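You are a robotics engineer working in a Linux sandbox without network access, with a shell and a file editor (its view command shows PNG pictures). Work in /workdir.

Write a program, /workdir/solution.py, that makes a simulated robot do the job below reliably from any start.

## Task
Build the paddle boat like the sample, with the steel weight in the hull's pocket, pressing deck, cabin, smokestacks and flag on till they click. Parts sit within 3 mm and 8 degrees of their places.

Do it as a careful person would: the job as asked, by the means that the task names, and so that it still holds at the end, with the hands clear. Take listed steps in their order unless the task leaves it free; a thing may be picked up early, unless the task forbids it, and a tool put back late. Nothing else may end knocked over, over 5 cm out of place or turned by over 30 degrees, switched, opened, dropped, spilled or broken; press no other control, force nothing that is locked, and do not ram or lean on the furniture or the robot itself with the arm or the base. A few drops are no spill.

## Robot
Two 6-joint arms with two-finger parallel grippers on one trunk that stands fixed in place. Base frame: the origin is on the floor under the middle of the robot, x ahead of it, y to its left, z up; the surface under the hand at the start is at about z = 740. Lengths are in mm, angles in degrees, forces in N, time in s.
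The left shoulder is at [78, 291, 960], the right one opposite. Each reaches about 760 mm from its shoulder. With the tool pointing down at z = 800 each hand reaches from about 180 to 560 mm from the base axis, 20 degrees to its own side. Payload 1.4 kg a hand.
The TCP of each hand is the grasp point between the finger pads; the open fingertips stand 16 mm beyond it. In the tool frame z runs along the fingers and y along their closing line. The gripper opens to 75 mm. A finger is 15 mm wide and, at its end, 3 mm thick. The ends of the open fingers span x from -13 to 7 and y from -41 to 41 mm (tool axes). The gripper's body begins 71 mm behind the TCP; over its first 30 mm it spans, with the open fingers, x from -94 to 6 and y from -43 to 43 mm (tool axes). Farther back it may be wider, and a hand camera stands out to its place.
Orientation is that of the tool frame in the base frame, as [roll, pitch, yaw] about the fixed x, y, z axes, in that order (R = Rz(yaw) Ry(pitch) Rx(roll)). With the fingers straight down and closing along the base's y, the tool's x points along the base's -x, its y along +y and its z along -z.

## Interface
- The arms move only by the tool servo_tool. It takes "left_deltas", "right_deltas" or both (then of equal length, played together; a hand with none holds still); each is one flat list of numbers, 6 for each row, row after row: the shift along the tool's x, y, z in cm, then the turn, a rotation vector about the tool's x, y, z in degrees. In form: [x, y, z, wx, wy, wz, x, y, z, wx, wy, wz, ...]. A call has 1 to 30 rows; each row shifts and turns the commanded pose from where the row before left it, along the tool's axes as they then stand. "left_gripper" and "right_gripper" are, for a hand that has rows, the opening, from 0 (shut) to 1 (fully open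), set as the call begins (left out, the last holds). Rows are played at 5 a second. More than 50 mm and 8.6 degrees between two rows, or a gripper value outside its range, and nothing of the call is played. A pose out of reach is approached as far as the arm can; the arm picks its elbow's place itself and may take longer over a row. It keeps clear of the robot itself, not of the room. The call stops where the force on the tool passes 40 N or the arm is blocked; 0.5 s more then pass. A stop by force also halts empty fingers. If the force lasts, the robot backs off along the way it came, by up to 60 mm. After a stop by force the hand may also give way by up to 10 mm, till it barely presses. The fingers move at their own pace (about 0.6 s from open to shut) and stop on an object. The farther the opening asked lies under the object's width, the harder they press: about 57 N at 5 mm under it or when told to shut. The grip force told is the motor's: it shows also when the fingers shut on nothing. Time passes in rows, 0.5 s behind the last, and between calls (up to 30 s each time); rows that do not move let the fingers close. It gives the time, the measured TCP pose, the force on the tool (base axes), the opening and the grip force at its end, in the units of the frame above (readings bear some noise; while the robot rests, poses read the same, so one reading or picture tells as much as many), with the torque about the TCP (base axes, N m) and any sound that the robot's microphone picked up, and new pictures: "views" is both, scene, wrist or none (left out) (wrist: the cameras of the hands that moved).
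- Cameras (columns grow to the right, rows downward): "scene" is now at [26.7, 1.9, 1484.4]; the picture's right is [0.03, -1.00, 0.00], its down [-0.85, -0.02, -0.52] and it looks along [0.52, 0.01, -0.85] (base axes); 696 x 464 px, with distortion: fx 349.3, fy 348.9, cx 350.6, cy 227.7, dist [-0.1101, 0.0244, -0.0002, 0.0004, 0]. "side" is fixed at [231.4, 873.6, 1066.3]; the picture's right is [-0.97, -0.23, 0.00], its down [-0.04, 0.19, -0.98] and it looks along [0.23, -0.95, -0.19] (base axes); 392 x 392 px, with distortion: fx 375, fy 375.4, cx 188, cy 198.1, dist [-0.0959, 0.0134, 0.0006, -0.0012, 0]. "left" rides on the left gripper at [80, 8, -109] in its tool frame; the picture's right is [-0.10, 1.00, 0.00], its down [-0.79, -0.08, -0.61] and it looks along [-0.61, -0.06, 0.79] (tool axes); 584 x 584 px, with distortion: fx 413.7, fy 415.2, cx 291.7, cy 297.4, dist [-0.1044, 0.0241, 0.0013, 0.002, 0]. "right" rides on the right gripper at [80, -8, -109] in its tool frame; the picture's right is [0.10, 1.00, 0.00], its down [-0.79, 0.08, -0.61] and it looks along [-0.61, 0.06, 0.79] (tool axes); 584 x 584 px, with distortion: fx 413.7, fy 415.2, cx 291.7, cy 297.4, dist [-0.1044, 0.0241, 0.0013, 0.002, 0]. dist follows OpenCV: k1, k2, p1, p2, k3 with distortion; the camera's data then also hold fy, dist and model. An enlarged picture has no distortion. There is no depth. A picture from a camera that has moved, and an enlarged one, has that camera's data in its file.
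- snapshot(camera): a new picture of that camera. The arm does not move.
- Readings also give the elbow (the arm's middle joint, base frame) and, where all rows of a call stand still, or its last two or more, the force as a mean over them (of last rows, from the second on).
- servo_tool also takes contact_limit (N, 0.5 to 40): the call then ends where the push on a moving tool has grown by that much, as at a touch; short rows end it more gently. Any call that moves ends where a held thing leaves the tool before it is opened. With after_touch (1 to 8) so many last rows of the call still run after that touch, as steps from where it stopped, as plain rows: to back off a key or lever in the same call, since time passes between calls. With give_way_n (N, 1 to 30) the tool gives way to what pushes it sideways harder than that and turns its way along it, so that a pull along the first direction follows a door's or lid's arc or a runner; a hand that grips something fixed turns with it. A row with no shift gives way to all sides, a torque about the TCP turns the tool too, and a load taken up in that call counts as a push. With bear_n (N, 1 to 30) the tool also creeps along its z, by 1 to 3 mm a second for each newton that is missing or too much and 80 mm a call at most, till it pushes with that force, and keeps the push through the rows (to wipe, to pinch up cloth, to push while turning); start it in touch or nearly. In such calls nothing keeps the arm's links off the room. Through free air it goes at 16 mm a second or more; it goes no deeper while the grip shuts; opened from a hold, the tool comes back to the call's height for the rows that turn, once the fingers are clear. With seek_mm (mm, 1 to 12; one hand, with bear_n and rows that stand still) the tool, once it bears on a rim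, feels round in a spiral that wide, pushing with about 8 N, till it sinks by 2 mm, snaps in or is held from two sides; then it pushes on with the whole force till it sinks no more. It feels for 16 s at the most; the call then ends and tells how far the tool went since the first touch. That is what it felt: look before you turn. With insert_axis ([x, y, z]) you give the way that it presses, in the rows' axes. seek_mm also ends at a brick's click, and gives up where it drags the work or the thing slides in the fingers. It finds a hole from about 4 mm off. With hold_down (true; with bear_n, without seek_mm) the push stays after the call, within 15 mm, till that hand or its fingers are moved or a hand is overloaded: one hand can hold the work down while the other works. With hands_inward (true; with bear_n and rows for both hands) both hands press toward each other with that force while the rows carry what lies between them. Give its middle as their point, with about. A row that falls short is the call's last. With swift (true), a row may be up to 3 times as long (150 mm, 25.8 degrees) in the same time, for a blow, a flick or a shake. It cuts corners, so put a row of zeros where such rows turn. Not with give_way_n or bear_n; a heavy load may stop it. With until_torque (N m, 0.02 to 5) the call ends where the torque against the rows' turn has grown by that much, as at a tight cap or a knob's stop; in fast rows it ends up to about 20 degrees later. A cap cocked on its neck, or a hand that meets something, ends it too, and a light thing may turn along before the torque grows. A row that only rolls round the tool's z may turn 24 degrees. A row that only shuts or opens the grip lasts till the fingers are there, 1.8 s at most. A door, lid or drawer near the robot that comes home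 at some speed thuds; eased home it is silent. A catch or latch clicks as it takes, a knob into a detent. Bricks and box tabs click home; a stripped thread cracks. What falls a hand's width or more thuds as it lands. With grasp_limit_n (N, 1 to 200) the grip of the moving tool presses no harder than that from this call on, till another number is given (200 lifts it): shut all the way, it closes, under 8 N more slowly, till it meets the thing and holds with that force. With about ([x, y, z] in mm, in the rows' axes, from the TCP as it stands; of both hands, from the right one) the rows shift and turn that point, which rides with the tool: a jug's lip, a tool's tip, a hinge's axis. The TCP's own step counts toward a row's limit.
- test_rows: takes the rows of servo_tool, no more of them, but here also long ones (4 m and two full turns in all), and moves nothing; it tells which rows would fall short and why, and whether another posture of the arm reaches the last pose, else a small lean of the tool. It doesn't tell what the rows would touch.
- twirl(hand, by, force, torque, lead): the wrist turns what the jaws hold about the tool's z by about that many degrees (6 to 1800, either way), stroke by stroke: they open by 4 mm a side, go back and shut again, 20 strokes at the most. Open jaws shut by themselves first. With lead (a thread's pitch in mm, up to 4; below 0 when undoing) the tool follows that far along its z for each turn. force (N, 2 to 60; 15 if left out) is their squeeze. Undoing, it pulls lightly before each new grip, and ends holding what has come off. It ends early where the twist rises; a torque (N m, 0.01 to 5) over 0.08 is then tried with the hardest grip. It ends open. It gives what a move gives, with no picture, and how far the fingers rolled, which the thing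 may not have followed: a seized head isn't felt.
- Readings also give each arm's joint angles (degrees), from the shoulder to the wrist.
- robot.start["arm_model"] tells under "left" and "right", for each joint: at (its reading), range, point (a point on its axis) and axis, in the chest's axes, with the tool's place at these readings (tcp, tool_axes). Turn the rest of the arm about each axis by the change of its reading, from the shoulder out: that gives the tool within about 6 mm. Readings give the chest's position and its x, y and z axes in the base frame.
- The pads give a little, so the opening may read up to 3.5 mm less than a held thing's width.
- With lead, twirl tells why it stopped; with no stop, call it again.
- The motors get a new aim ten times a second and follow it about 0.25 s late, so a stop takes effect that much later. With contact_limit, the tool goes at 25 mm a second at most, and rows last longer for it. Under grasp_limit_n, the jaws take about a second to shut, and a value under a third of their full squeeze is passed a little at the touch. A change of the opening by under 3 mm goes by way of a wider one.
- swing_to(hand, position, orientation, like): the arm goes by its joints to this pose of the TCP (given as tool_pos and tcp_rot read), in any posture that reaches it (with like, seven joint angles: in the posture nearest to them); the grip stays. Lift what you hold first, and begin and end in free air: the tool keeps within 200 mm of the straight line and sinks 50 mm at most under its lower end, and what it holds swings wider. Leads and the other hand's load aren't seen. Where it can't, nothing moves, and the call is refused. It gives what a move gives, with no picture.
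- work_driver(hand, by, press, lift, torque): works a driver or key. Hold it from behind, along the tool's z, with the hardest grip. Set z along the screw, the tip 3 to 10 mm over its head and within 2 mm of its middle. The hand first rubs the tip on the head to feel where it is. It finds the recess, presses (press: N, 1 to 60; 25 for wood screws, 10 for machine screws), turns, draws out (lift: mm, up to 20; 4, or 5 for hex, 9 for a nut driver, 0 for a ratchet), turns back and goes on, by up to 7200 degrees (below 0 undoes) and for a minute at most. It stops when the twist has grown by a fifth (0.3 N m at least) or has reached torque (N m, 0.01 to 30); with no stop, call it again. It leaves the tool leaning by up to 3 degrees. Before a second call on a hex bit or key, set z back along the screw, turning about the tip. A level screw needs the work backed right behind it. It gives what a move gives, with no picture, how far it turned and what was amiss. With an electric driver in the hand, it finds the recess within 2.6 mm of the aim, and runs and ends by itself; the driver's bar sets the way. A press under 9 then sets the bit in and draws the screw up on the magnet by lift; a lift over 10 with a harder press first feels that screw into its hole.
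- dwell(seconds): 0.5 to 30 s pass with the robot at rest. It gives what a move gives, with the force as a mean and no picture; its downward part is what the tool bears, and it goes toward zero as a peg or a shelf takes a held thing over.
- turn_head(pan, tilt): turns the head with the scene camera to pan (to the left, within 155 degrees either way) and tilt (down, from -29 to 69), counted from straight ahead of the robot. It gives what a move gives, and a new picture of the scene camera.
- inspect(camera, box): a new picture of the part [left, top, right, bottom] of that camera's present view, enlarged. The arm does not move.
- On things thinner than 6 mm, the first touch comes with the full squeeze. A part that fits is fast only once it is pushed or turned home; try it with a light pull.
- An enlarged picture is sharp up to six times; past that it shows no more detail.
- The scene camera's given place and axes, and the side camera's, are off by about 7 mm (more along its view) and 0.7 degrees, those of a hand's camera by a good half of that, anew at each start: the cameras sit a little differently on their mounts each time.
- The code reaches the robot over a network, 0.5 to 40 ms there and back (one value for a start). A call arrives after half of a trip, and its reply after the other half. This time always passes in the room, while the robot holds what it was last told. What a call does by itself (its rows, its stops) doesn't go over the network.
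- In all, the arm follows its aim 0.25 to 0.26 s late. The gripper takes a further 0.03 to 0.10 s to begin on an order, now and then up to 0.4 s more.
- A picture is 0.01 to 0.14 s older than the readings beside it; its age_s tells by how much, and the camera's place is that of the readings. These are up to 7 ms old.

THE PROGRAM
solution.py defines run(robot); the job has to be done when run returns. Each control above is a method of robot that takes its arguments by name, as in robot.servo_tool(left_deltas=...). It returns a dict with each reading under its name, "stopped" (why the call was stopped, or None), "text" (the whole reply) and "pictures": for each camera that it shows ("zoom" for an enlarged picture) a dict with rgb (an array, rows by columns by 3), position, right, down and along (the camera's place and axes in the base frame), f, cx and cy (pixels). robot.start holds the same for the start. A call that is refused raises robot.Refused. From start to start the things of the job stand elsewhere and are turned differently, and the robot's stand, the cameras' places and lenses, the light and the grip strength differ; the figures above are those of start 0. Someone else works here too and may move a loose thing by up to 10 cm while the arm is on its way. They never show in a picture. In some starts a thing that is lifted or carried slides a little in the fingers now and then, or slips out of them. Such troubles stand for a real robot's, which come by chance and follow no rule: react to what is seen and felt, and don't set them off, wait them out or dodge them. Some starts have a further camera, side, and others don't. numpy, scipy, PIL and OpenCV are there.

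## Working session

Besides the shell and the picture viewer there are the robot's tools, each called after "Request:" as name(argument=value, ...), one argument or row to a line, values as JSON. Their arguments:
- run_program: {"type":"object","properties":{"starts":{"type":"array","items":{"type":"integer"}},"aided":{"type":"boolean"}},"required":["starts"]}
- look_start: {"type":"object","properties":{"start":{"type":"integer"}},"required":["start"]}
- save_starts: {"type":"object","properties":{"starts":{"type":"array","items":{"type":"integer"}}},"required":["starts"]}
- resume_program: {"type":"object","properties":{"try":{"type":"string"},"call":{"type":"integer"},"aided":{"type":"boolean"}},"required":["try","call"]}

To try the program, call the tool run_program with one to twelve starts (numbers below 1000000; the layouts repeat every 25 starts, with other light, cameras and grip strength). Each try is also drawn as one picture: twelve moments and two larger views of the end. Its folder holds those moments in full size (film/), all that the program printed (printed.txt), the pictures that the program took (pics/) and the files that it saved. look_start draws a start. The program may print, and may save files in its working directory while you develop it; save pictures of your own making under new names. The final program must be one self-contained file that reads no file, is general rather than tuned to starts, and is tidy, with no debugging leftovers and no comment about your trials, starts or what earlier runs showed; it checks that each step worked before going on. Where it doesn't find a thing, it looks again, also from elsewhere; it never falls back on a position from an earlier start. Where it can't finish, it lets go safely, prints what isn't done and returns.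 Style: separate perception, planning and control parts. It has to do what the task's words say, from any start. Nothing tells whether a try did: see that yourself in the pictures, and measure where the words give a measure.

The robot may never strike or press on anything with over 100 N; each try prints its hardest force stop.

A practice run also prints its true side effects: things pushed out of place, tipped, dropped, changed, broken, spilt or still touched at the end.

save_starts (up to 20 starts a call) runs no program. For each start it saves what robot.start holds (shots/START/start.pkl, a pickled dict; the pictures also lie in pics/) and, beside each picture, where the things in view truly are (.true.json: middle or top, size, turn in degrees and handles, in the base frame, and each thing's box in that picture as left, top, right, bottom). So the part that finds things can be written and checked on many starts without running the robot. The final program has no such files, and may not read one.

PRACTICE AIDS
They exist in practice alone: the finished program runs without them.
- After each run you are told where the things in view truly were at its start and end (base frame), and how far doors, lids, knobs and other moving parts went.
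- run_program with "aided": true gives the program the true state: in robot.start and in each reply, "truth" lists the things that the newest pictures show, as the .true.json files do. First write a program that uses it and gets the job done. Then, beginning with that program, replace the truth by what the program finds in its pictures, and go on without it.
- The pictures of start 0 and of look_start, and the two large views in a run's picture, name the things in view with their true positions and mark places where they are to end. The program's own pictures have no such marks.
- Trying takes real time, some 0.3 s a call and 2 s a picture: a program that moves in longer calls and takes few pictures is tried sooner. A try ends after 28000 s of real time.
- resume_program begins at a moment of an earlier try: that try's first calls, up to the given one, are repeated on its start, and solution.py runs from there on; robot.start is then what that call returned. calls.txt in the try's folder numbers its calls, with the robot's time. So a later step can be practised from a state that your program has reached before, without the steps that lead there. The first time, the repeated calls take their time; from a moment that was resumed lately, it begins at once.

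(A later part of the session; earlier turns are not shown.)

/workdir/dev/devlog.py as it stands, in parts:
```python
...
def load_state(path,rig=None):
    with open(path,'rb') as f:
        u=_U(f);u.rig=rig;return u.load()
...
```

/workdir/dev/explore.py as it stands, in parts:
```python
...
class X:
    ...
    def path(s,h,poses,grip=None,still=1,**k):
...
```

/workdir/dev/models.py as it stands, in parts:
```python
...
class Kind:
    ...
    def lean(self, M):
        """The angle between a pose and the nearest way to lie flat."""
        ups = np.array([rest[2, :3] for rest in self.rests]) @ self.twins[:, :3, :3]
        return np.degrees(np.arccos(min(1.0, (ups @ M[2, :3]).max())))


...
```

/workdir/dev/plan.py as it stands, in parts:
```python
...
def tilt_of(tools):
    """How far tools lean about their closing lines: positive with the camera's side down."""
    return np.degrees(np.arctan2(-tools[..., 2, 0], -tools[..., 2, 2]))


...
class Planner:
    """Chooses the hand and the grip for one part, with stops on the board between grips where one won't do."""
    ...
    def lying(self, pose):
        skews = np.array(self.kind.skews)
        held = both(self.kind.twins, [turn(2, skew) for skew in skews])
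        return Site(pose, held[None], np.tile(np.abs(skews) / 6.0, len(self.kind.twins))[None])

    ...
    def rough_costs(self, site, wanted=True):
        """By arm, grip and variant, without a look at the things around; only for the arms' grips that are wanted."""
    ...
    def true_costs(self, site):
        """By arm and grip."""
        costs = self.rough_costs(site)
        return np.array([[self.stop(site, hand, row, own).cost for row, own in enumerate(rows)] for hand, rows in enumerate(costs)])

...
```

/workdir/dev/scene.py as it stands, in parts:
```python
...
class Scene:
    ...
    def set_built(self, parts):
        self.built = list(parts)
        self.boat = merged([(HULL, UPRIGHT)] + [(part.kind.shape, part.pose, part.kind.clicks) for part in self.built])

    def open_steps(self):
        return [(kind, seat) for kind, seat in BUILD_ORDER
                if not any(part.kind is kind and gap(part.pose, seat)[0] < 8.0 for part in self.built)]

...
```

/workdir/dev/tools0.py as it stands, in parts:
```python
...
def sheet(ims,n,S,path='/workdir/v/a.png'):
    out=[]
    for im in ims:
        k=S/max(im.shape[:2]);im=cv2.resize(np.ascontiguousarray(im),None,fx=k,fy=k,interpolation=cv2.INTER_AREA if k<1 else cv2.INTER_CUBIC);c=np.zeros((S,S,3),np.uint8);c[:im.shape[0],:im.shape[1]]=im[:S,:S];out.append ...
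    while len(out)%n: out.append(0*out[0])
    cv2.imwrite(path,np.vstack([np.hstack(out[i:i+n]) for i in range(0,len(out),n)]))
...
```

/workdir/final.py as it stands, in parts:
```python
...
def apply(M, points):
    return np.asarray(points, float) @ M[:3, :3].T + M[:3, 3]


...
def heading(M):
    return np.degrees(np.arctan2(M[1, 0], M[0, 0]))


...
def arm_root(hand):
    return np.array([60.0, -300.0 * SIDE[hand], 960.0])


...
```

```bash
cd /workdir; cat > lg.sh <<'EOF'
#!/bin/bash
# lg.sh run from to [width] [exclude]
grep -v -e nudge -e "  camera" -e taken -e checkpoint -e boats -e "${5:-zzzz}" runs/$1*/log.txt -h | awk -v a=${2:-0} -v b=${3:-9999} '$1>=a && $1<=b' | sed -e 's/  */ /g' -e 's/\[ /[/g' | cut -c1-${4:-150}
EOF
./lg.sh 024_start112 24 64 | uniq | head -40; echo; ./lg.sh 024_start113 0 62 | grep -i -e axle;  ./lg.sh 024_start118 0 75 | grep -i -e axle
```

```text
 27 51 calibrated right 3 [-0.1 0.1 0. 1.9 -0.1 -1.3 4.4 0.4 -2.7 -0.1 -1. -0.5 0. -0.2 -0.2 0. 0. 0. ]
 27 51 PLAN steel weight left 5.14 final True w 18 42.00 25.00 [-268.6 -151.1 -0.2] tilt [7.4 25. ]
 30 60 sight steel weight 0.98 [-1.3 -0.9 2.1 -2.9 -0.1 0. ] [96.5]
 32 62 sight steel weight 0.97 [-0.2 0.2 0.1 1.7 1.2 0.1] [87.]
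 33 64 settle 0 [0.6 0.5 0.5 -0.1 0. -0.3]
 34 65 gripped 17.30 18
 37 72 sight steel weight 0.98 [0.6 0.6 -1.9 0.1 -1. 2.2] [68.3 9.1]
 41 77 settle 3 [0.1 0.1 -0.3 -0. 0.3 -0. ]
 42 77 sight steel weight 0.85 [-0.6 -0.3 1.2 0.4 2.3 -2. ] [61.8 93.2]
 42 77 lined 5.71 [1.4 1.3 -0.7 0.5 2.3 2.2]
 45 80 settle 2 [-0.1 0.4 -1.2 0.7 0.6 0.1]
 46 80 sight steel weight 0.93 [0.1 -0. 0. 0. 0.1 -0.2] [77.8 94.1]
 46 80 lined 6.33 [0.1 0.1 -1.3 0.7 0.8 0.3]
 50 90 sight steel weight 0.98 [-0. 0.1 -0. -0. 0.3 0. ] [58.6 56.1]
 50 90 sunk 0.80 [0. 0.] [4. -0.8 1.6 0.5 0.3 -0.4] [-0.8 0.7 2.2]
 52 92 sight steel weight 0.97 [-0.1 -0. -0. -0. 0.4 -0. ] [67.3 16.8]
 52 92 lowered [1.2 2. 1.9 0.5 -0.4 -0.1] [0.1 -1.5 1.5]
 58 98 settle 5 [-1.3 -6.9 -4.3 -1.2 0.3 -0.3]
 60 100 sight steel weight 0.95 [-0. 0. -0. -0. 0.1 -0. ] [59.5 40.7]
 60 100 lowered [0.9 5.8 0.6 0.6 -0.8 0.3] [-7.1 1.7 3.6]
 60 100 SETBACK a pose is out of reach

 12 10 found paddle wheel axle 0.93 [-330.4 -22.8 18. ] lean 0 up 1.0
 53 90 search paddle wheel axle [(np.float64(0.7942475207748074), array([-331.8, -22. , 17.2]))]
 53 90 SETBACK no grip reaches the paddle wheel axle
 55 92 search paddle wheel axle [(np.float64(0.8207044247207651), array([-332. , -21.9, 17.1]))]
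 55 92 SETBACK no grip reaches the paddle wheel axle
 57 95 search paddle wheel axle [(np.float64(0.8317683534900204), array([-331.7, -22.3, 17. ]))]
 57 95 SETBACK no grip reaches the paddle wheel axle
 59 98 search paddle wheel axle [(np.float64(0.8294455888516971), array([-332. , -22.3, 17.1]))]
 59 98 SETBACK no grip reaches the paddle wheel axle
 61 100 search paddle wheel axle [(np.float64(0.8257447019017384), array([-332. , -22.1, 17.1]))]
 61 100 SETBACK no grip reaches the paddle wheel axle
 12 9 found paddle wheel axle 0.91 [-334.3 -124.1 12.6] lean 9 up 1.0
```

```bash
cd /workdir && ./lg.sh 024_start119 24 100 130| head -50; ./lg.sh 024_start117 24 460 130 sight | grep -e PLAN -e SETB -e sunk -e RESULT | head -40
```

```text
 27 50 calibrated right 3 [-0.1 0.1 0.1 -0.4 -1.8 -0.5 5.6 -1.1 -1. -0.2 -1. -0.4 0. 0.1 0.1 -0. 0.1 0. ]
 27 50 PLAN steel weight left 4.51 final True w 40 64.00 64.00 [95.1 -127.9 5.4] tilt [24.9 25. ]
 30 61 sight steel weight 0.96 [0.4 -1.4 -0.1 0.4 -0.2 -0.1] [85.7]
 32 62 sight steel weight 0.94 [0.3 -0.8 -0. -0.1 -0.1 0.4] [84.]
 39 70 settle 6 [0.3 0.4 0.4 0.1 -0.1 0.3]
 40 70 gripped 38.80 40
 43 76 sight steel weight 1.00 [0.4 0.7 0.1 1.1 0. 0.4] [95.7 88.7]
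 46 79 settle 2 [-0.2 0.5 2.5 0.4 0.2 0.1]
 47 79 sight steel weight 1.00 [-0.1 -0.1 -0.2 -0.6 -0. 0. ] [99.9 86.8]
 47 79 lined 3.25 [-0.8 -0.9 1.7 1. 0.3 0.2]
 48 80 settle 1 [0.2 0.6 -1.2 1.3 -0.1 0.5]
 49 80 sight steel weight 1.00 [-0. -0. -0. -0.2 -0. 0. ] [100. 90.9]
 49 80 lined 6.02 [0.3 0.6 -1. 1.5 -0.1 0.5]
 53 91 sight steel weight 0.87 [-0. -0.2 -0. 1.1 0. 0.1] [71.1 89.5]
 53 91 sunk 0.80 [0. 0.] [-0.7 0.3 1.8 1.1 -0.8 0.1] [-3.7 0.8 1. ]
 55 92 sight steel weight 0.95 [-0. -0.2 0.1 -0.5 0.1 -0.1] [84.6 82.3]
 55 92 lowered [-0.5 1.3 2.2 -0.1 0.1 0. ] [0.7 0.1 0.4]
 57 94 sight steel weight 0.90 [-0. -0. -0. -0.1 0. -0. ] [79.1 25.8]
 57 94 lowered [-0.5 3.4 1.3 -0.2 0.3 -0.1] [0.7 -0.1 3.5]
 63 100 settle 5 [-1.9 -5.5 -2.2 0.4 0.1 -0.4]
 65 102 sight steel weight 0.48 [-0. -0.1 0.1 0.1 -0.1 0.1] [93.6 8.9]
 65 102 lowered [-0.1 2.1 -3.1 -1.2 0.1 0.6] [-5.6 1.8 3.4]
 71 108 settle 5 [-1.1 -4.4 -6.2 0.9 0. -0.1]
 73 110 sight steel weight 0.70 [0. 0. 0. -0. -0. 0.] [47.1 0.2]
 76 113 sight steel weight 0.02 [0.2 0.2 0.1 -0.2 0.8 -1.5] [0.9 0. ]
 77 113 search steel weight [(np.float64(0.5793313960566653), array([-9.2, 48.1, 9. ]))]
 77 113 SETBACK the steel weight did not stay where it was put
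 79 120 search steel weight [(np.float64(0.5834583574101024), array([34.4, 49.3, 9. ]))]
 79 120 SETBACK no grip reaches the steel weight
 79 120 PLAN steel weight left 6.45 final False w 40 64.00 64.00 [34.4 49.3 9. ] tilt [40. 20.]
 81 126 sight steel weight 0.29 [-3.3 1.1 11. -0. 1.1 -0.1] [10.7 10.6]
 83 128 sight steel weight 0.00 [-0.9 0. 0.4 -0. 0. -0. ] [0.1 0. ]
 90 136 settle 6 [-2. -4.9 -2.5 -1.4 0. 0.4]
 91 137 gripped 2.80 40
 94 140 search steel weight [(np.float64(0.6136691171927656), array([34.4, 192.6, -6.4]))]
 94 140 SETBACK the grip on the steel weight failed
 98 152 search steel weight [(np.float64(0.6674215129480943), array([-70. , 165.7, -3.1]))]
 98 152 SETBACK no grip reaches the steel weight
 26 48 PLAN steel weight left 7.12 final True w 40 64.00 64.00 [-43.3 -128.8 5.5] tilt [39.9 40. ]
 99 129 sunk 0.80 [0. 0.] [0.8 3.3 14.7 -1.2 0. 0. ] [-4.3 3. 3.9]
176 206 sunk 0.80 [0. 0.] [2. 13.1 14.1 -2.9 -1. -1.2] [5.3 -3.6 1.1]
253 284 SETBACK the steel weight does not show in the hand
260 294 PLAN steel weight left 7.45 final True w 40 64.00 64.00 [-26.6 -89.7 21.6] tilt [40.8 40. ]
263 298 SETBACK the steel weight is not where it was
263 298 PLAN steel weight left 7.84 final True w 40 64.00 64.00 [-21. -90.7 5.7] tilt [40.1 40. ]
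282 325 sunk 0.80 [0. 0.] [-0.7 1.5 6.4 -0. -0.4 0.4] [-3.9 1.5 2.4]
285 330 sunk 1.30 [0. 0.] [-0.6 2.3 6.2 0. -0.1 0.3] [-5.7 4. 2.8]
288 336 sunk None [0. 0.] [-0.4 4.6 6.3 0.4 -0. 0.5] [-7.9 4. 1.9]
300 347 SETBACK a pose is out of reach
307 359 PLAN steel weight left 8.14 final True w 40 64.00 64.00 [-37. -105.3 6.4] tilt [35.2 40. ]
326 382 SETBACK a pose is out of reach
333 395 PLAN steel weight left 8.62 final True w 40 64.00 64.00 [-36.1 -102.9 5.3] tilt [39.8 40. ]
359 428 SETBACK a pose is out of reach
366 439 PLAN steel weight left 9.03 final True w 40 64.00 64.00 [-33.8 -99.1 4.8] tilt [40. 40.]
386 470 sunk 0.80 [0. 0.] [-3.8 0. 8.2 -3.4 0.5 0.3] [-6.4 2.5 2.2]
392 477 SETBACK the steel weight does not show in the hand
399 487 PLAN steel weight left 9.41 final True w 40 64.00 64.00 [-32.7 -98.7 4.7] tilt [39.8 40. ]
416 515 sunk 0.80 [0. 0.] [-10.7 4.5 7.5 -6.7 1.1 1.3] [-1.4 1.6 2.1]
425 525 SETBACK the steel weight does not show in the hand
432 537 PLAN steel weight left 9.81 final True w 40 64.00 64.00 [-33.8 -97.5 5.2] tilt [39.7 40. ]
452 568 SETBACK the steel weight does not show in the hand
452 568 SETBACK a pose is out of reach
```

```bash
cd /workdir && cat > ov.py <<'EOF'
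import cv2,glob,sys
sys.path.insert(0,'dev')
from tools0 import sheet
ims=[];run=None
for a in sys.argv[1:]:
    if '_' in a: run=a;continue
    fs=sorted(glob.glob('runs/%s*/o[0-9]*'%run),key=lambda f:abs(int(f.split('/')[-1][1:4])-int(a)));ims.append(cv2.imread(fs[0]))
sheet(ims,3 if len(ims)>4 else 2,400 if len(ims)>4 else 500)
EOF
python ov.py 024_start119 49 53 57 65 024_start112 50 60; ls runs/024_start119/film; grep -e nudge runs/024_start119/log.txt | awk '$1>=57 && $1<=64' | cut -c1-150
```

```text
00_0s.png
01_8s.png
02_21s.png
03_34s.png
04_56s.png
05_75s.png
06_91s.png
07_107s.png
08_120s.png
09_135s.png
10_163s.png
11_181s.png
 58    95     nudge [ 0.2 -4.1 -3.5  0.3 -0.4  0.1] [-0.  -1.4  0.7  0.   0.  -0. ]
 59    96     nudged [  0.  28.   0.  89. -57.  27.] [  -6.  166. -293.  168.  -40.   29.]
 59    96     nudge [-1.3 -4.4 -1.2  0.6 -0.1 -0. ] [ 0.1 -0.7  3.1 -0.6 -0.4  0.3]
 60    97     nudged [  0.   0.   0. 111.   0.  59.] [  0. -17.  62. -58.  14.  33.]
 60    97     nudge [-1.8 -4.9  0.6  0.4  0.1 -0.3] [ 0.  -0.   2.5  1.9 -0.3  0.6]
 61    98     nudged [  0. -15.   0. 132.   0.  31.] [   1.   92. -209.  110.    1.   -0.]
 61    98     nudge [-2.2 -5.8 -1.2  0.4  0.1 -0.3] [ 0.  -1.6  4.6  0.7 -0.3  0.9]
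 62    99     nudged [  0.   0.   0. 148.   0.  35.] [ -2. -72. 159. -80.  12.  67.]
 62    99     nudge [-2.  -5.2  0.2  0.4  0.3 -1. ] [ 0.1  0.2  3.   2.8 -0.4  0.5]
 63   100     nudged [  0.   0.   0. 132. -35. -74.] [ -5.  12. -60.  29. -20. -77.]
 63   100     nudge [-1.9 -5.5 -2.2  0.4  0.1 -0.4] [ 0.1  0.1  3.6  1.5 -0.5 -0.3]
```

View /workdir/v/a.png

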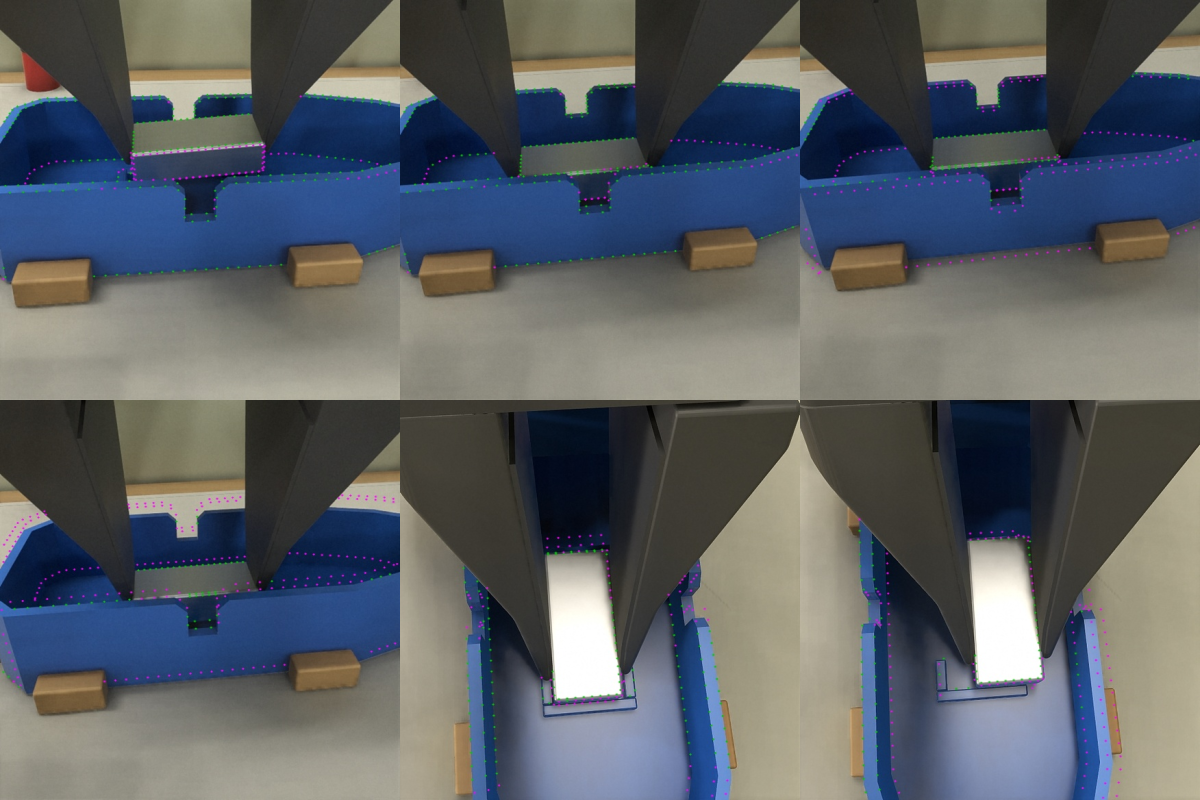

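```bash
cd /workdir && sed -n '58,61p' runs/024_start119/calls.txt | cut -c1-400; cat > t17.py <<'EOF'
import sys,glob;sys.path.insert(0,'dev')
from task import *
for f in sorted(glob.glob('runs/024_start*')):
    out=[]
    for v in sorted(glob.glob(f+'/v*.pkl'))[::1]:
        d=load_state(v);a=d['arm']
        if a.held is not None: out.append((a.held.kind.name[-4:],a.hand[0],a.q[2],*(a.command-a.q)[1:4]))
    import itertools
    print(f[-3:],' | '.join('%s %s e%.0f lag3 %.1f..%.1f'%(k[0],k[1],np.median([r[2] for r in g]),min(r[4] for r in g),max(r[4] for r in g)) for k,g in ((k,list(g)) for k,g in itertools.groupby(out,key=lambda r:r[:2]))))
EOF
python t17.py
```

```text
58 95.1 s servo_tool
59 96.1 s servo_tool
60 97.0 s servo_tool
61 98.0 s servo_tool
101 ight r e53 lag3 -1.3..-0.0 | axle r e66 lag3 -0.3..0.5 | deck l e38 lag3 -0.2..1.1 | ring r e58 lag3 -0.5..0.5 | abin l e104 lag3 -0.8..-0.8 | abin r e44 lag3 -1.0..1.4 | tack r e60 lag3 -0.9..-0.0 | flag r e58 lag3 -0.4..0.2
102 ight r e95 lag3 -0.4..0.7 | axle r e86 lag3 -0.4..0.5 | deck r e116 lag3 -0.4..0.0 | ring r e71 lag3 -1.4..0.1 | abin r e118 lag3 -0.8..0.0 | tack r e97 lag3 -1.9..-0.1 | flag r e123 lag3 -0.4..-0.1
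103 ight r e66 lag3 -0.4..0.1 | axle r e75 lag3 -0.6..0.8 | deck r e74 lag3 -0.6..0.3 | ring r e63 lag3 -2.1..1.0 | abin r e97 lag3 0.1..0.7 | tack r e76 lag3 -0.5..0.3 | flag r e80 lag3 -1.0..-0.1
111 ight r e40 lag3 -1.9..1.0 | axle r e81 lag3 -0.4..0.2 | deck l e47 lag3 -0.5..0.9 | ring l e74 lag3 -0.1..1.5 | abin l e50 lag3 -0.4..1.0 | tack r e60 lag3 -2.2..-0.3 | flag r e49 lag3 -2.8..-0.5
112 ight l e26 lag3 -0.2..1.8
113 ight r e90 lag3 -0.9..0.2
116 ight r e45 lag3 -0.9..1.1 | axle r e65 lag3 0.1..0.5 | deck l e55 lag3 -0.6..0.2 | ring l e60 lag3 -0.9..0.5 | abin l e39 lag3 -1.7..0.8 | tack r e38 lag3 -1.0..0.5 | flag r e40 lag3 -0.5..0.3
117 ight l e64 lag3 -0.5..1.7
118 ight l e59 lag3 -0.7..0.5
119 ight l e35 lag3 -0.2..2.2
123 ight l e67 lag3 -1.1..0.2 | axle l e77 lag3 -1.0..0.6 | deck l e65 lag3 -1.0..0.6 | ring l e67 lag3 -1.1..0.5 | abin l e70 lag3 -1.0..0.4 | tack l e67 lag3 -1.3..0.2 | flag r e61 lag3 -1.4..0.1
124 ight l e71 lag3 -0.6..-0.1 | axle l e68 lag3 -0.6..1.1 | deck l e37 lag3 -1.1..0.2 | ring l e76 lag3 -0.8..1.0 | abin l e81 lag3 -0.1..0.4 | tack l e52 lag3 -0.9..0.9 | tack r e51 lag3 -1.6..0.6 | flag r e47 lag3 -1.9..0.3
```

```bash
cd /workdir && python ov.py 024_start117 38 50 62 99 282 288; ./lg.sh 024_start117 30 100 130 | head -30
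```

```text
 31 58 sight steel weight 1.00 [0.3 0.4 -0.2 0.1 -0. 0.1] [91.7 77.8]
 34 62 settle 2 [-0.8 0.3 1. 0.2 0.3 0.1]
 35 63 gripped 38.80 40
 38 68 sight steel weight 0.96 [-0.1 0.8 0. 2.8 1.4 -0.1] [82.1 86.6]
 41 72 settle 2 [0.2 0.5 1.3 0.7 0.1 0.1]
 42 72 sight steel weight 0.85 [-0.1 1.3 3.9 -5.8 0.2 -0.2] [39.4 75.6]
 42 72 lined 6.70 [1.3 0.1 -1.7 6.8 -0.4 0.6]
 47 78 settle 4 [0.1 0.7 -1.7 0.2 0.2 -0. ]
 48 78 sight steel weight 0.56 [-0. 0.6 3.3 -3.3 2.2 -0.4] [31.4 72.8]
 48 78 lined 10.58 [1.5 1.3 -5.6 3.6 -2.1 0.4]
 59 89 settle 10 [1.2 0.6 -0.4 0.4 -0.8 -0.4]
 60 89 sight steel weight 0.39 [-0. 0.2 1. -2. 0.8 -0.2] [44.5 81.3]
 60 89 lined 7.10 [1.9 -0.7 -2.1 2.6 -1.8 -0.2]
 71 100 settle 10 [1.7 0.1 -3.2 0.3 -0.5 -0.1]
 72 100 sight steel weight 0.39 [-0. -0. -0.1 -0.1 0. -0. ] [5.4 79.6]
 72 100 lined 8.65 [1.9 -0.4 -3.6 0.4 -0.6 -0.1]
 83 110 settle 10 [1.5 -0.5 -3.6 0.4 -0.6 -0.1]
 84 110 sight steel weight 0.43 [-0. -0. -0.2 -0.2 0.1 -0. ] [27.5 79.2]
 84 110 lined 8.47 [1.7 -0.8 -3.5 0.6 -0.7 -0.1]
 94 120 settle 10 [1.7 -0.8 -3.5 0.6 -0.7 -0.1]
 95 120 sight steel weight 0.44 [-0. -0. -0.1 -0.1 0. -0. ] [35.6 78.9]
 95 120 lined 8.37 [1.6 -1. -3.4 0.7 -0.7 -0.1]
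 99 129 sight steel weight 0.64 [-0.1 0.2 2.1 -2.8 0.3 -0.2] [33.7 81.5]
 99 129 sunk 0.80 [0. 0.] [0.8 3.3 14.7 -1.2 0. 0. ] [-4.3 3. 3.9]
```

View /workdir/v/a.png

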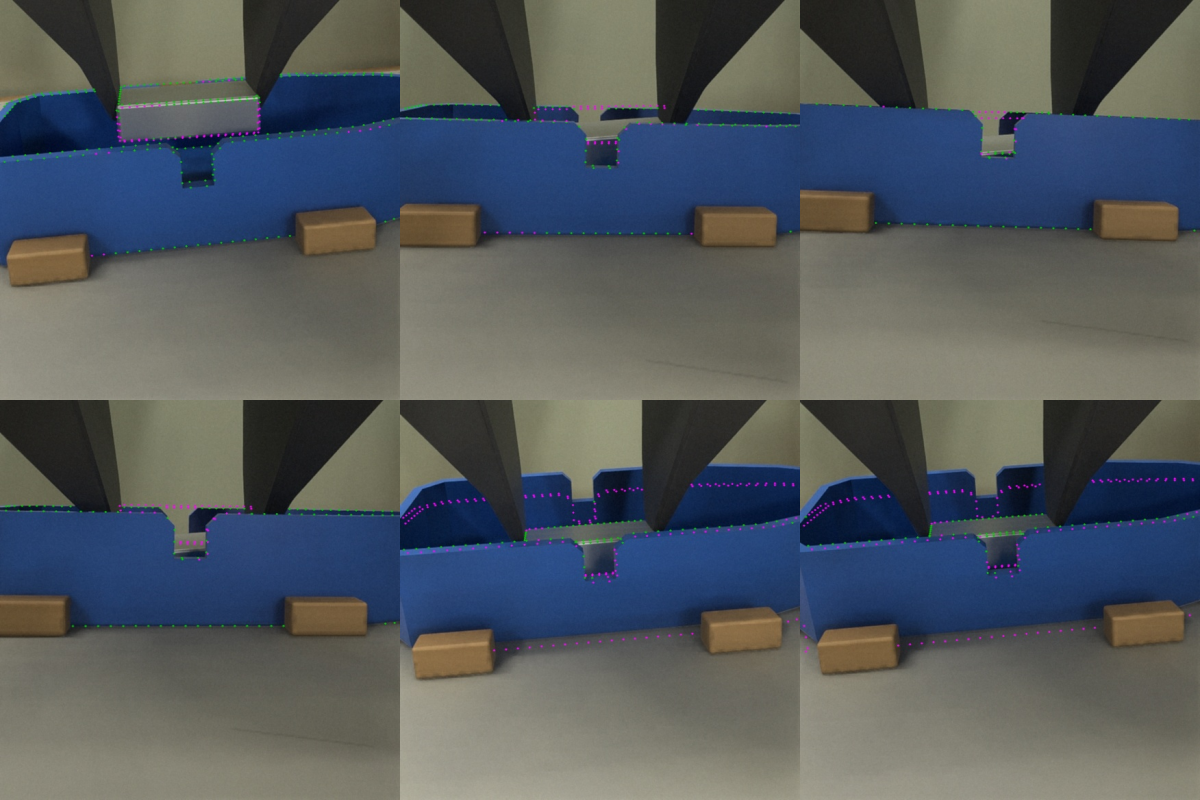

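```bash
cd /workdir && ./lg.sh 024_start102 24 200 130 | grep -e PLAN -e SETB -e sunk -e RESULT -e lowered | head -22; ./lg.sh 024_start111 24 130 130 | grep -e PLAN -e SETB -e sunk -e RESULT -e lowered | head -12; ./lg.sh 024_start124 0 300 130 | grep -B4 -e SETB; cat t14.py
```

```text
 26 48 PLAN steel weight right 8.87 final False w 18 42.00 42.00 [-131.7 131.4 2.7] tilt [42.8 35. ]
 40 72 PLAN steel weight right 1.50 final True w 18 42.00 34.00 [-26.3 -95.9 4.6] tilt [4.6 5. ]
 59 97 sunk 0.80 [0. 0.] [0.5 -0.7 2.4 1. -1.8 0.2] [1.9 -0.6 3.9]
 62 102 sunk 1.30 [0. 0.] [-0.6 -0.7 0.9 1.8 -1.1 -0.4] [-0.7 -0.1 3.6]
 64 104 lowered [-0.6 -0.6 0.9 0.8 -0.6 -0.2] [-1.3 1.5 4. ]
 68 107 RESULT steel weight [0.6 -0.7 0.2] 4.80 clicked False
 68 107 SETBACK the steel weight does not sit right
 68 107 PLAN steel weight right 1.62 final True w 18 34.00 34.00 [-18.4 -0.7 8.7] tilt [0.8 5. ]
 82 121 lowered [-1.2 -1. 0.5 0.8 0.5 0.9] [4.7 2.5 -1. ]
 86 124 RESULT steel weight [0.2 -0.5 0.2] 6.44 clicked False
 86 124 SETBACK the steel weight does not sit right
 86 124 PLAN steel weight right 2.12 final True w 18 34.00 34.00 [-18.8 -0.5 8.7] tilt [1.4 5. ]
109 151 sunk 0.80 [0. 0.] [0.3 -0.9 0.9 0.8 -1. 0.3] [3.2 -0.7 3.6]
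111 153 lowered [0.3 -0.8 1. 0.3 -0.8 -0.1] [3.8 1. 3.2]
115 156 RESULT steel weight [0.9 -0.6 0.4] 6.72 clicked False
115 156 SETBACK the steel weight does not sit right
115 156 PLAN steel weight right 2.51 final True w 18 34.00 34.00 [-18.1 -0.6 8.9] tilt [1.7 5. ]
133 178 sunk 0.80 [0. 0.] [0.9 -0.6 2.1 0.9 -1. 0.2] [0.7 0.3 4.1]
136 183 sunk 1.30 [0. 0.] [0.7 -0.6 2.1 0.9 -0.9 0.3] [-1.7 -0.8 3.1]
139 188 sunk None [0. 0.] [0.7 -0.6 2.1 0.9 -1. 0.3] [-2.5 -0.5 3.7]
149 202 sunk 0.80 [-0.8 0. ] [-2.7 -0.7 -1.4 0.8 -0.6 -0. ] [1.4 -0.9 2.2]
151 203 lowered [-1.7 -0.6 -1.5 0.4 0.2 0.1] [3.4 1.1 -0.7]
 26 47 PLAN steel weight right 7.47 final True w 18 42.00 28.00 [-139.4 -150.7 -6.5] tilt [25. 25.]
 43 79 sunk 0.80 [0. 0.] [-0.9 -3.4 5.8 -0.5 0.2 -0.6] [-7. -2.1 2.2]
 52 94 sunk 0.80 [0. 0.] [0.5 -2.9 3.1 -0.6 0.5 -0.3] [-7.7 -3.5 1.8]
 55 99 sunk 1.30 [0. 0.] [0.4 -2.9 2.7 -0.8 0.5 -0.3] [-7.8 -3.2 2.8]
 58 104 sunk None [0. 0.] [0.2 -2.7 2.4 -0.9 0.2 -0.3] [-2.6 -0.9 2.9]
 68 121 sunk 0.80 [0. 0.] [0.3 -2.6 2.3 -0.5 -0.1 -0. ] [-8.2 -3.1 1.9]
 71 126 sunk 1.30 [0. 0.] [0.2 -2.5 2.1 -0.5 -0.1 -0.1] [-6.6 -2.9 1.5]
 74 131 sunk None [0. 0.] [0.1 -2. 1.7 -0.6 -0.1 -0.1] [6. 3. 5.1]
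 76 132 lowered [-0. -1.9 1.7 -0.4 -0.1 -0. ] [6.6 2.6 3.1]
 82 138 lowered [0.1 0.4 2.6 0.9 -0. -0.3] [1.6 0.9 2.6]
 84 139 lowered [0. 0.4 2.6 1. -0.1 -0.3] [3.8 1.3 4.9]
 89 144 RESULT steel weight [0.5 0.6 2.4] 9.51 clicked False
162 233 RESULT cabin [0.1 0.6 -0.1] 0.55 clicked True
162 233 PLAN smokestack left 0.61 final True w 19 43.00 43.00 [-59.2 -70.3 13.5] tilt [20. 20.]
164 235 sight smokestack 0.82 [-1.1 0.6 -0.1 0.3 0. 7.8] [63.7 72. ]
166 237 sight smokestack 0.82 [-0.1 0.1 -0. 0.2 -0. 7.8] [68.3 79.7]
166 237 SETBACK the smokestack lies otherwise than planned
166 237 PLAN smokestack left 1.02 final True w 19 43.00 43.00 [-60.4 -69.8 13.3] tilt [20.4 20. ]
168 238 sight smokestack 0.82 [0. -0.1 0. -0.1 -0.1 -7. ] [65.3 72.7]
170 240 sight smokestack 0.79 [-0.1 0.1 -0.1 0.1 -0.1 -7.6] [63.2 72.5]
170 240 SETBACK the smokestack lies otherwise than planned
from t11 import *
import t11
def upto(L,name,nth=0):
    sc,arms=scene_of(L)
    for kind,seat in BUILD_ORDER:
        ps=[p for p in sc.loose if p.kind is kind]
        if kind.name.endswith(name): return sc,arms,ps[nth],seat
        if ps: sc.loose.remove(ps[0])
        sc.set_built(sc.built+[Part(kind,seat)])
def draw(sc,part,s=1.5):
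    im=np.full((int(380*s),int(920*s),3),255,np.uint8)
    f=lambda p:np.c_[(p[:,0]+410)*s,(190-p[:,1])*s].astype(int)
    for b in (BOARD,TABLE): cv2.polylines(im,[f(rectangle(*b))],True,(150,150,150))
    for u in f(Space(sc,[],part).cloud): cv2.circle(im,tuple(int(x) for x in u),0,(200,100,0))
    for u in f(apply(part.pose,part.kind.shape.skin)): cv2.circle(im,tuple(int(x) for x in u),0,(0,0,255))
    return im
if __name__=='__main__':
  ims=[]
  for a in sys.argv[1:]:
    L,name=a.split(':');sc,arms,part,seat=upto(int(L),name);P=Planner(sc,arms,part)
    s='%s mid %s lean %.0f up %s roots %s'%(a,part.middle,part.kind.lean(part.pose),part.pose[2,:3].round(2),[apply(sc.base,arm_root(h))[:2] for h in HANDS])
    print(s)
    for arm in arms:
        for nm,pose,seated in (('pick',part.pose,False),('seat',seat,True)):
            c=P.costs(arm,pose,seated);ok=np.isfinite(c).any(1)
            st=np.array([P.stop(arm,g,pose,row,seated).cost for g,row in zip(P.grips,c)])
            rooms=[P.space.room(arm,arm.model.rough_joints(M),M,g.width) for g,row in zip(P.grips,c) for k in np.flatnonzero(np.isfinite(row))[:3] for M in [pose@part.kind.twins[k]@g.pose]][:400]
            print('   ',arm.hand,nm,'reach',ok.sum(),'of',len(ok),'free',np.isfinite(st).sum(),'best %.1f'%st.min(),'shut room max %.1f'%max(rooms,default=-99))
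    ims.append(draw(sc,part,.7));cv2.putText(ims[-1],a,(5,15),0,.5,0)
  if len(ims)%2: ims.append(ims[0]*0)
  cv2.imwrite('v/a.png',np.vstack([np.hstack(ims[i:i+2]) for i in range(0,len(ims),2)]))
```

```bash
cd /workdir && python ov.py 024_start102 64 68 86 024_start111 58 84 89; cat > t18.py <<'EOF'
import sys,glob;sys.path.insert(0,'/workdir/dev')
from task import *
def state(path):
    d=load_state('/workdir/runs/'+path);sc=d['eyes']['scene'];sc.set_built(sc.built);return sc,d['b']['arms']
if __name__=='__main__':
  for a in sys.argv[1:]:
    path,name=a.split(':');sc,arms=state(path)
    kind,seat=[s for s in sc.open_steps() if s[0].name.endswith(name)][0]
    part=[p for p in sc.loose if p.kind is kind][0];P=Planner(sc,arms,part)
    print(a,part.middle,'heading %.0f'%heading(part.pose),'lean %.0f'%kind.lean(part.pose),[apply(sc.base,arm_root(h))[:2] for h in HANDS])
    for nm,site in (('pick',P.lying(part.pose)),('seat',P.seat(seat))):
        r=P.rough_costs(site).min(2);t=P.true_costs(site)
        for h,arm in enumerate(arms):
            print('  ',nm,arm.hand,'reach',[(round(tilt_of(g.pose)),g.width) for g,c in zip(P.grips,r[h]) if c<np.inf][:30] if kind is not AXLE else np.isfinite(r[h]).sum(),'free',np.isfinite(t[h]).sum(),'best %.1f'%t[h].min())
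EOF
ls runs/024_start113/c0* runs/024_start118/c0* | tr '\n' ' '; python t18.py 024_start113/$(ls runs/024_start113 | grep '^c0' | sed -n 2p):axle 024_start118/$(ls runs/024_start118 | grep '^c0' | tail -1):axle
```

```text
runs/024_start113/c026.pkl runs/024_start113/c051.pkl runs/024_start113/c053.pkl runs/024_start113/c055.pkl runs/024_start113/c057.pkl runs/024_start113/c059.pkl runs/024_start113/c061.pkl runs/024_start113/c063.pkl runs/024_start113/c065.pkl runs/024_start113/c067.pkl runs/024_start118/c026.pkl runs/024_start118/c040.pkl runs/024_start118/c080.pkl runs/024_start118/c082.pkl runs/024_start118/c084.pkl runs/024_start118/c086.pkl runs/024_start118/c088.pkl runs/024_start118/c090.pkl runs/024_start118/c092.pkl runs/024_start118/c094.pkl runs/024_start118/c096.pkl 024_start113/c051.pkl:axle [-330.4  -22.8   18. ] heading 166 lean 0 [array([-148.9, -744. ]), array([ 272.9, -317.2])]
   pick left reach 0 free 0 best inf
   pick right reach 29 free 12 best 1.1
   seat left reach 0 free 0 best inf
   seat right reach 32 free 0 best inf
024_start118/c096.pkl:axle [-329.8 -124.2   12.7] heading 0 lean 9 [array([-293.4, -415.4]), array([ 306.6, -410.6])]
   pick left reach 29 free 26 best 0.0
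   pick right reach 26 free 9 best 2.8
   seat left reach 26 free 0 best inf
   seat right reach 25 free 0 best inf
```

View /workdir/v/a.png

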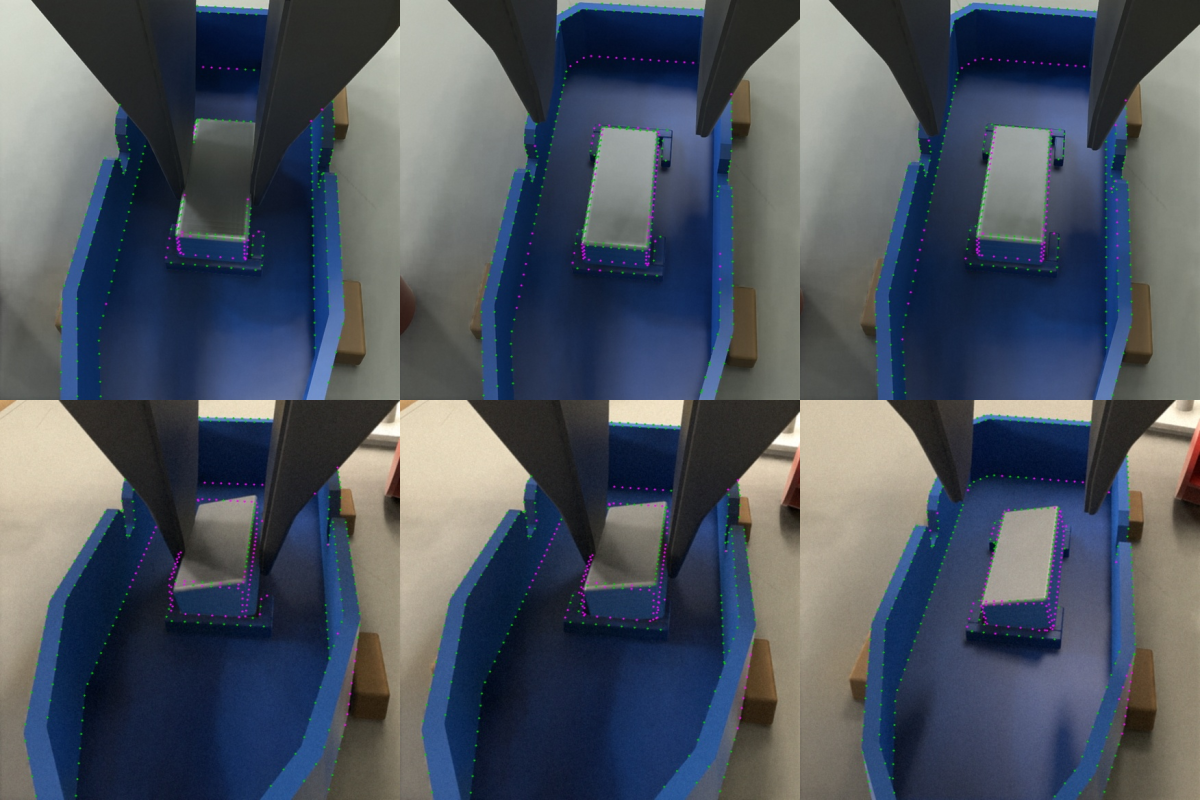

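```bash
cd /workdir && ls && wc -l dev/*.py && cat dev_solution.py && cat build.py
```

```text
all_truth.txt
bench.py
build.py
cal.pkl
dev
dev_solution.py
ed.py
final.py
fing.pkl
lg.sh
mont.py
ov.py
pics
runs
shots
solution.py
st1.py
start0
t1.py
t10.py
t11.py
t12.py
t13.py
t14.py
t15.py
t16.py
t17.py
t18.py
t2.py
t3.py
t4.py
t5.py
t6.py
t7.py
t8.py
t9.py
tv.py
v
   245 dev/arm.py
    61 dev/devlog.py
    52 dev/explore.py
   212 dev/eyes.py
   253 dev/fit.py
    83 dev/geom.py
   156 dev/kin.py
    21 dev/kin0.py
   255 dev/models.py
   424 dev/plan.py
    85 dev/pm.py
   115 dev/scene.py
   260 dev/see.py
   175 dev/shapes.py
   339 dev/task.py
    59 dev/tools0.py
    18 dev/truth.py
  2813 total
import sys;sys.path.insert(0,'/workdir/dev')
import task
from task import *
RESUME=None
if RESUME:
    init=Builder.__init__
    def resumed(b,robot):
        init(b,robot);resume(b,'/workdir/runs/'+RESUME)
    Builder.__init__=resumed
import re
ORDER=[("Geometry",["geom"]),("The arms' kinematics",["kin"]),("Models of the things",["shapes","models"]),("Perception",["fit","scene","see","eyes"]),("Planning",["plan"]),("Control",["arm"]),("The job",["task"])]
HEAD=open('dev/head.txt').read()
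out=[HEAD.rstrip()]
for title,mods in ORDER:
    first=True
    for m in mods:
        L=[];dedent=False
        for l in open(f'dev/{m}.py').read().split('\n'):
            if re.match(r'(import |from \S+ import )',l): continue
            if l.endswith('# dev'):
                dedent=l.split('#')[0].rstrip().endswith(':');continue
            if dedent: l=l[4:];dedent=False
            L.append(l)
        t='\n'.join(L).strip('\n')
        out.append((f'# ---- {title} '.ljust(120,'-')+'\n\n' if first else '')+t);first=False
open('final.py','w').write('\n\n\n'.join(out)+'\n')
```

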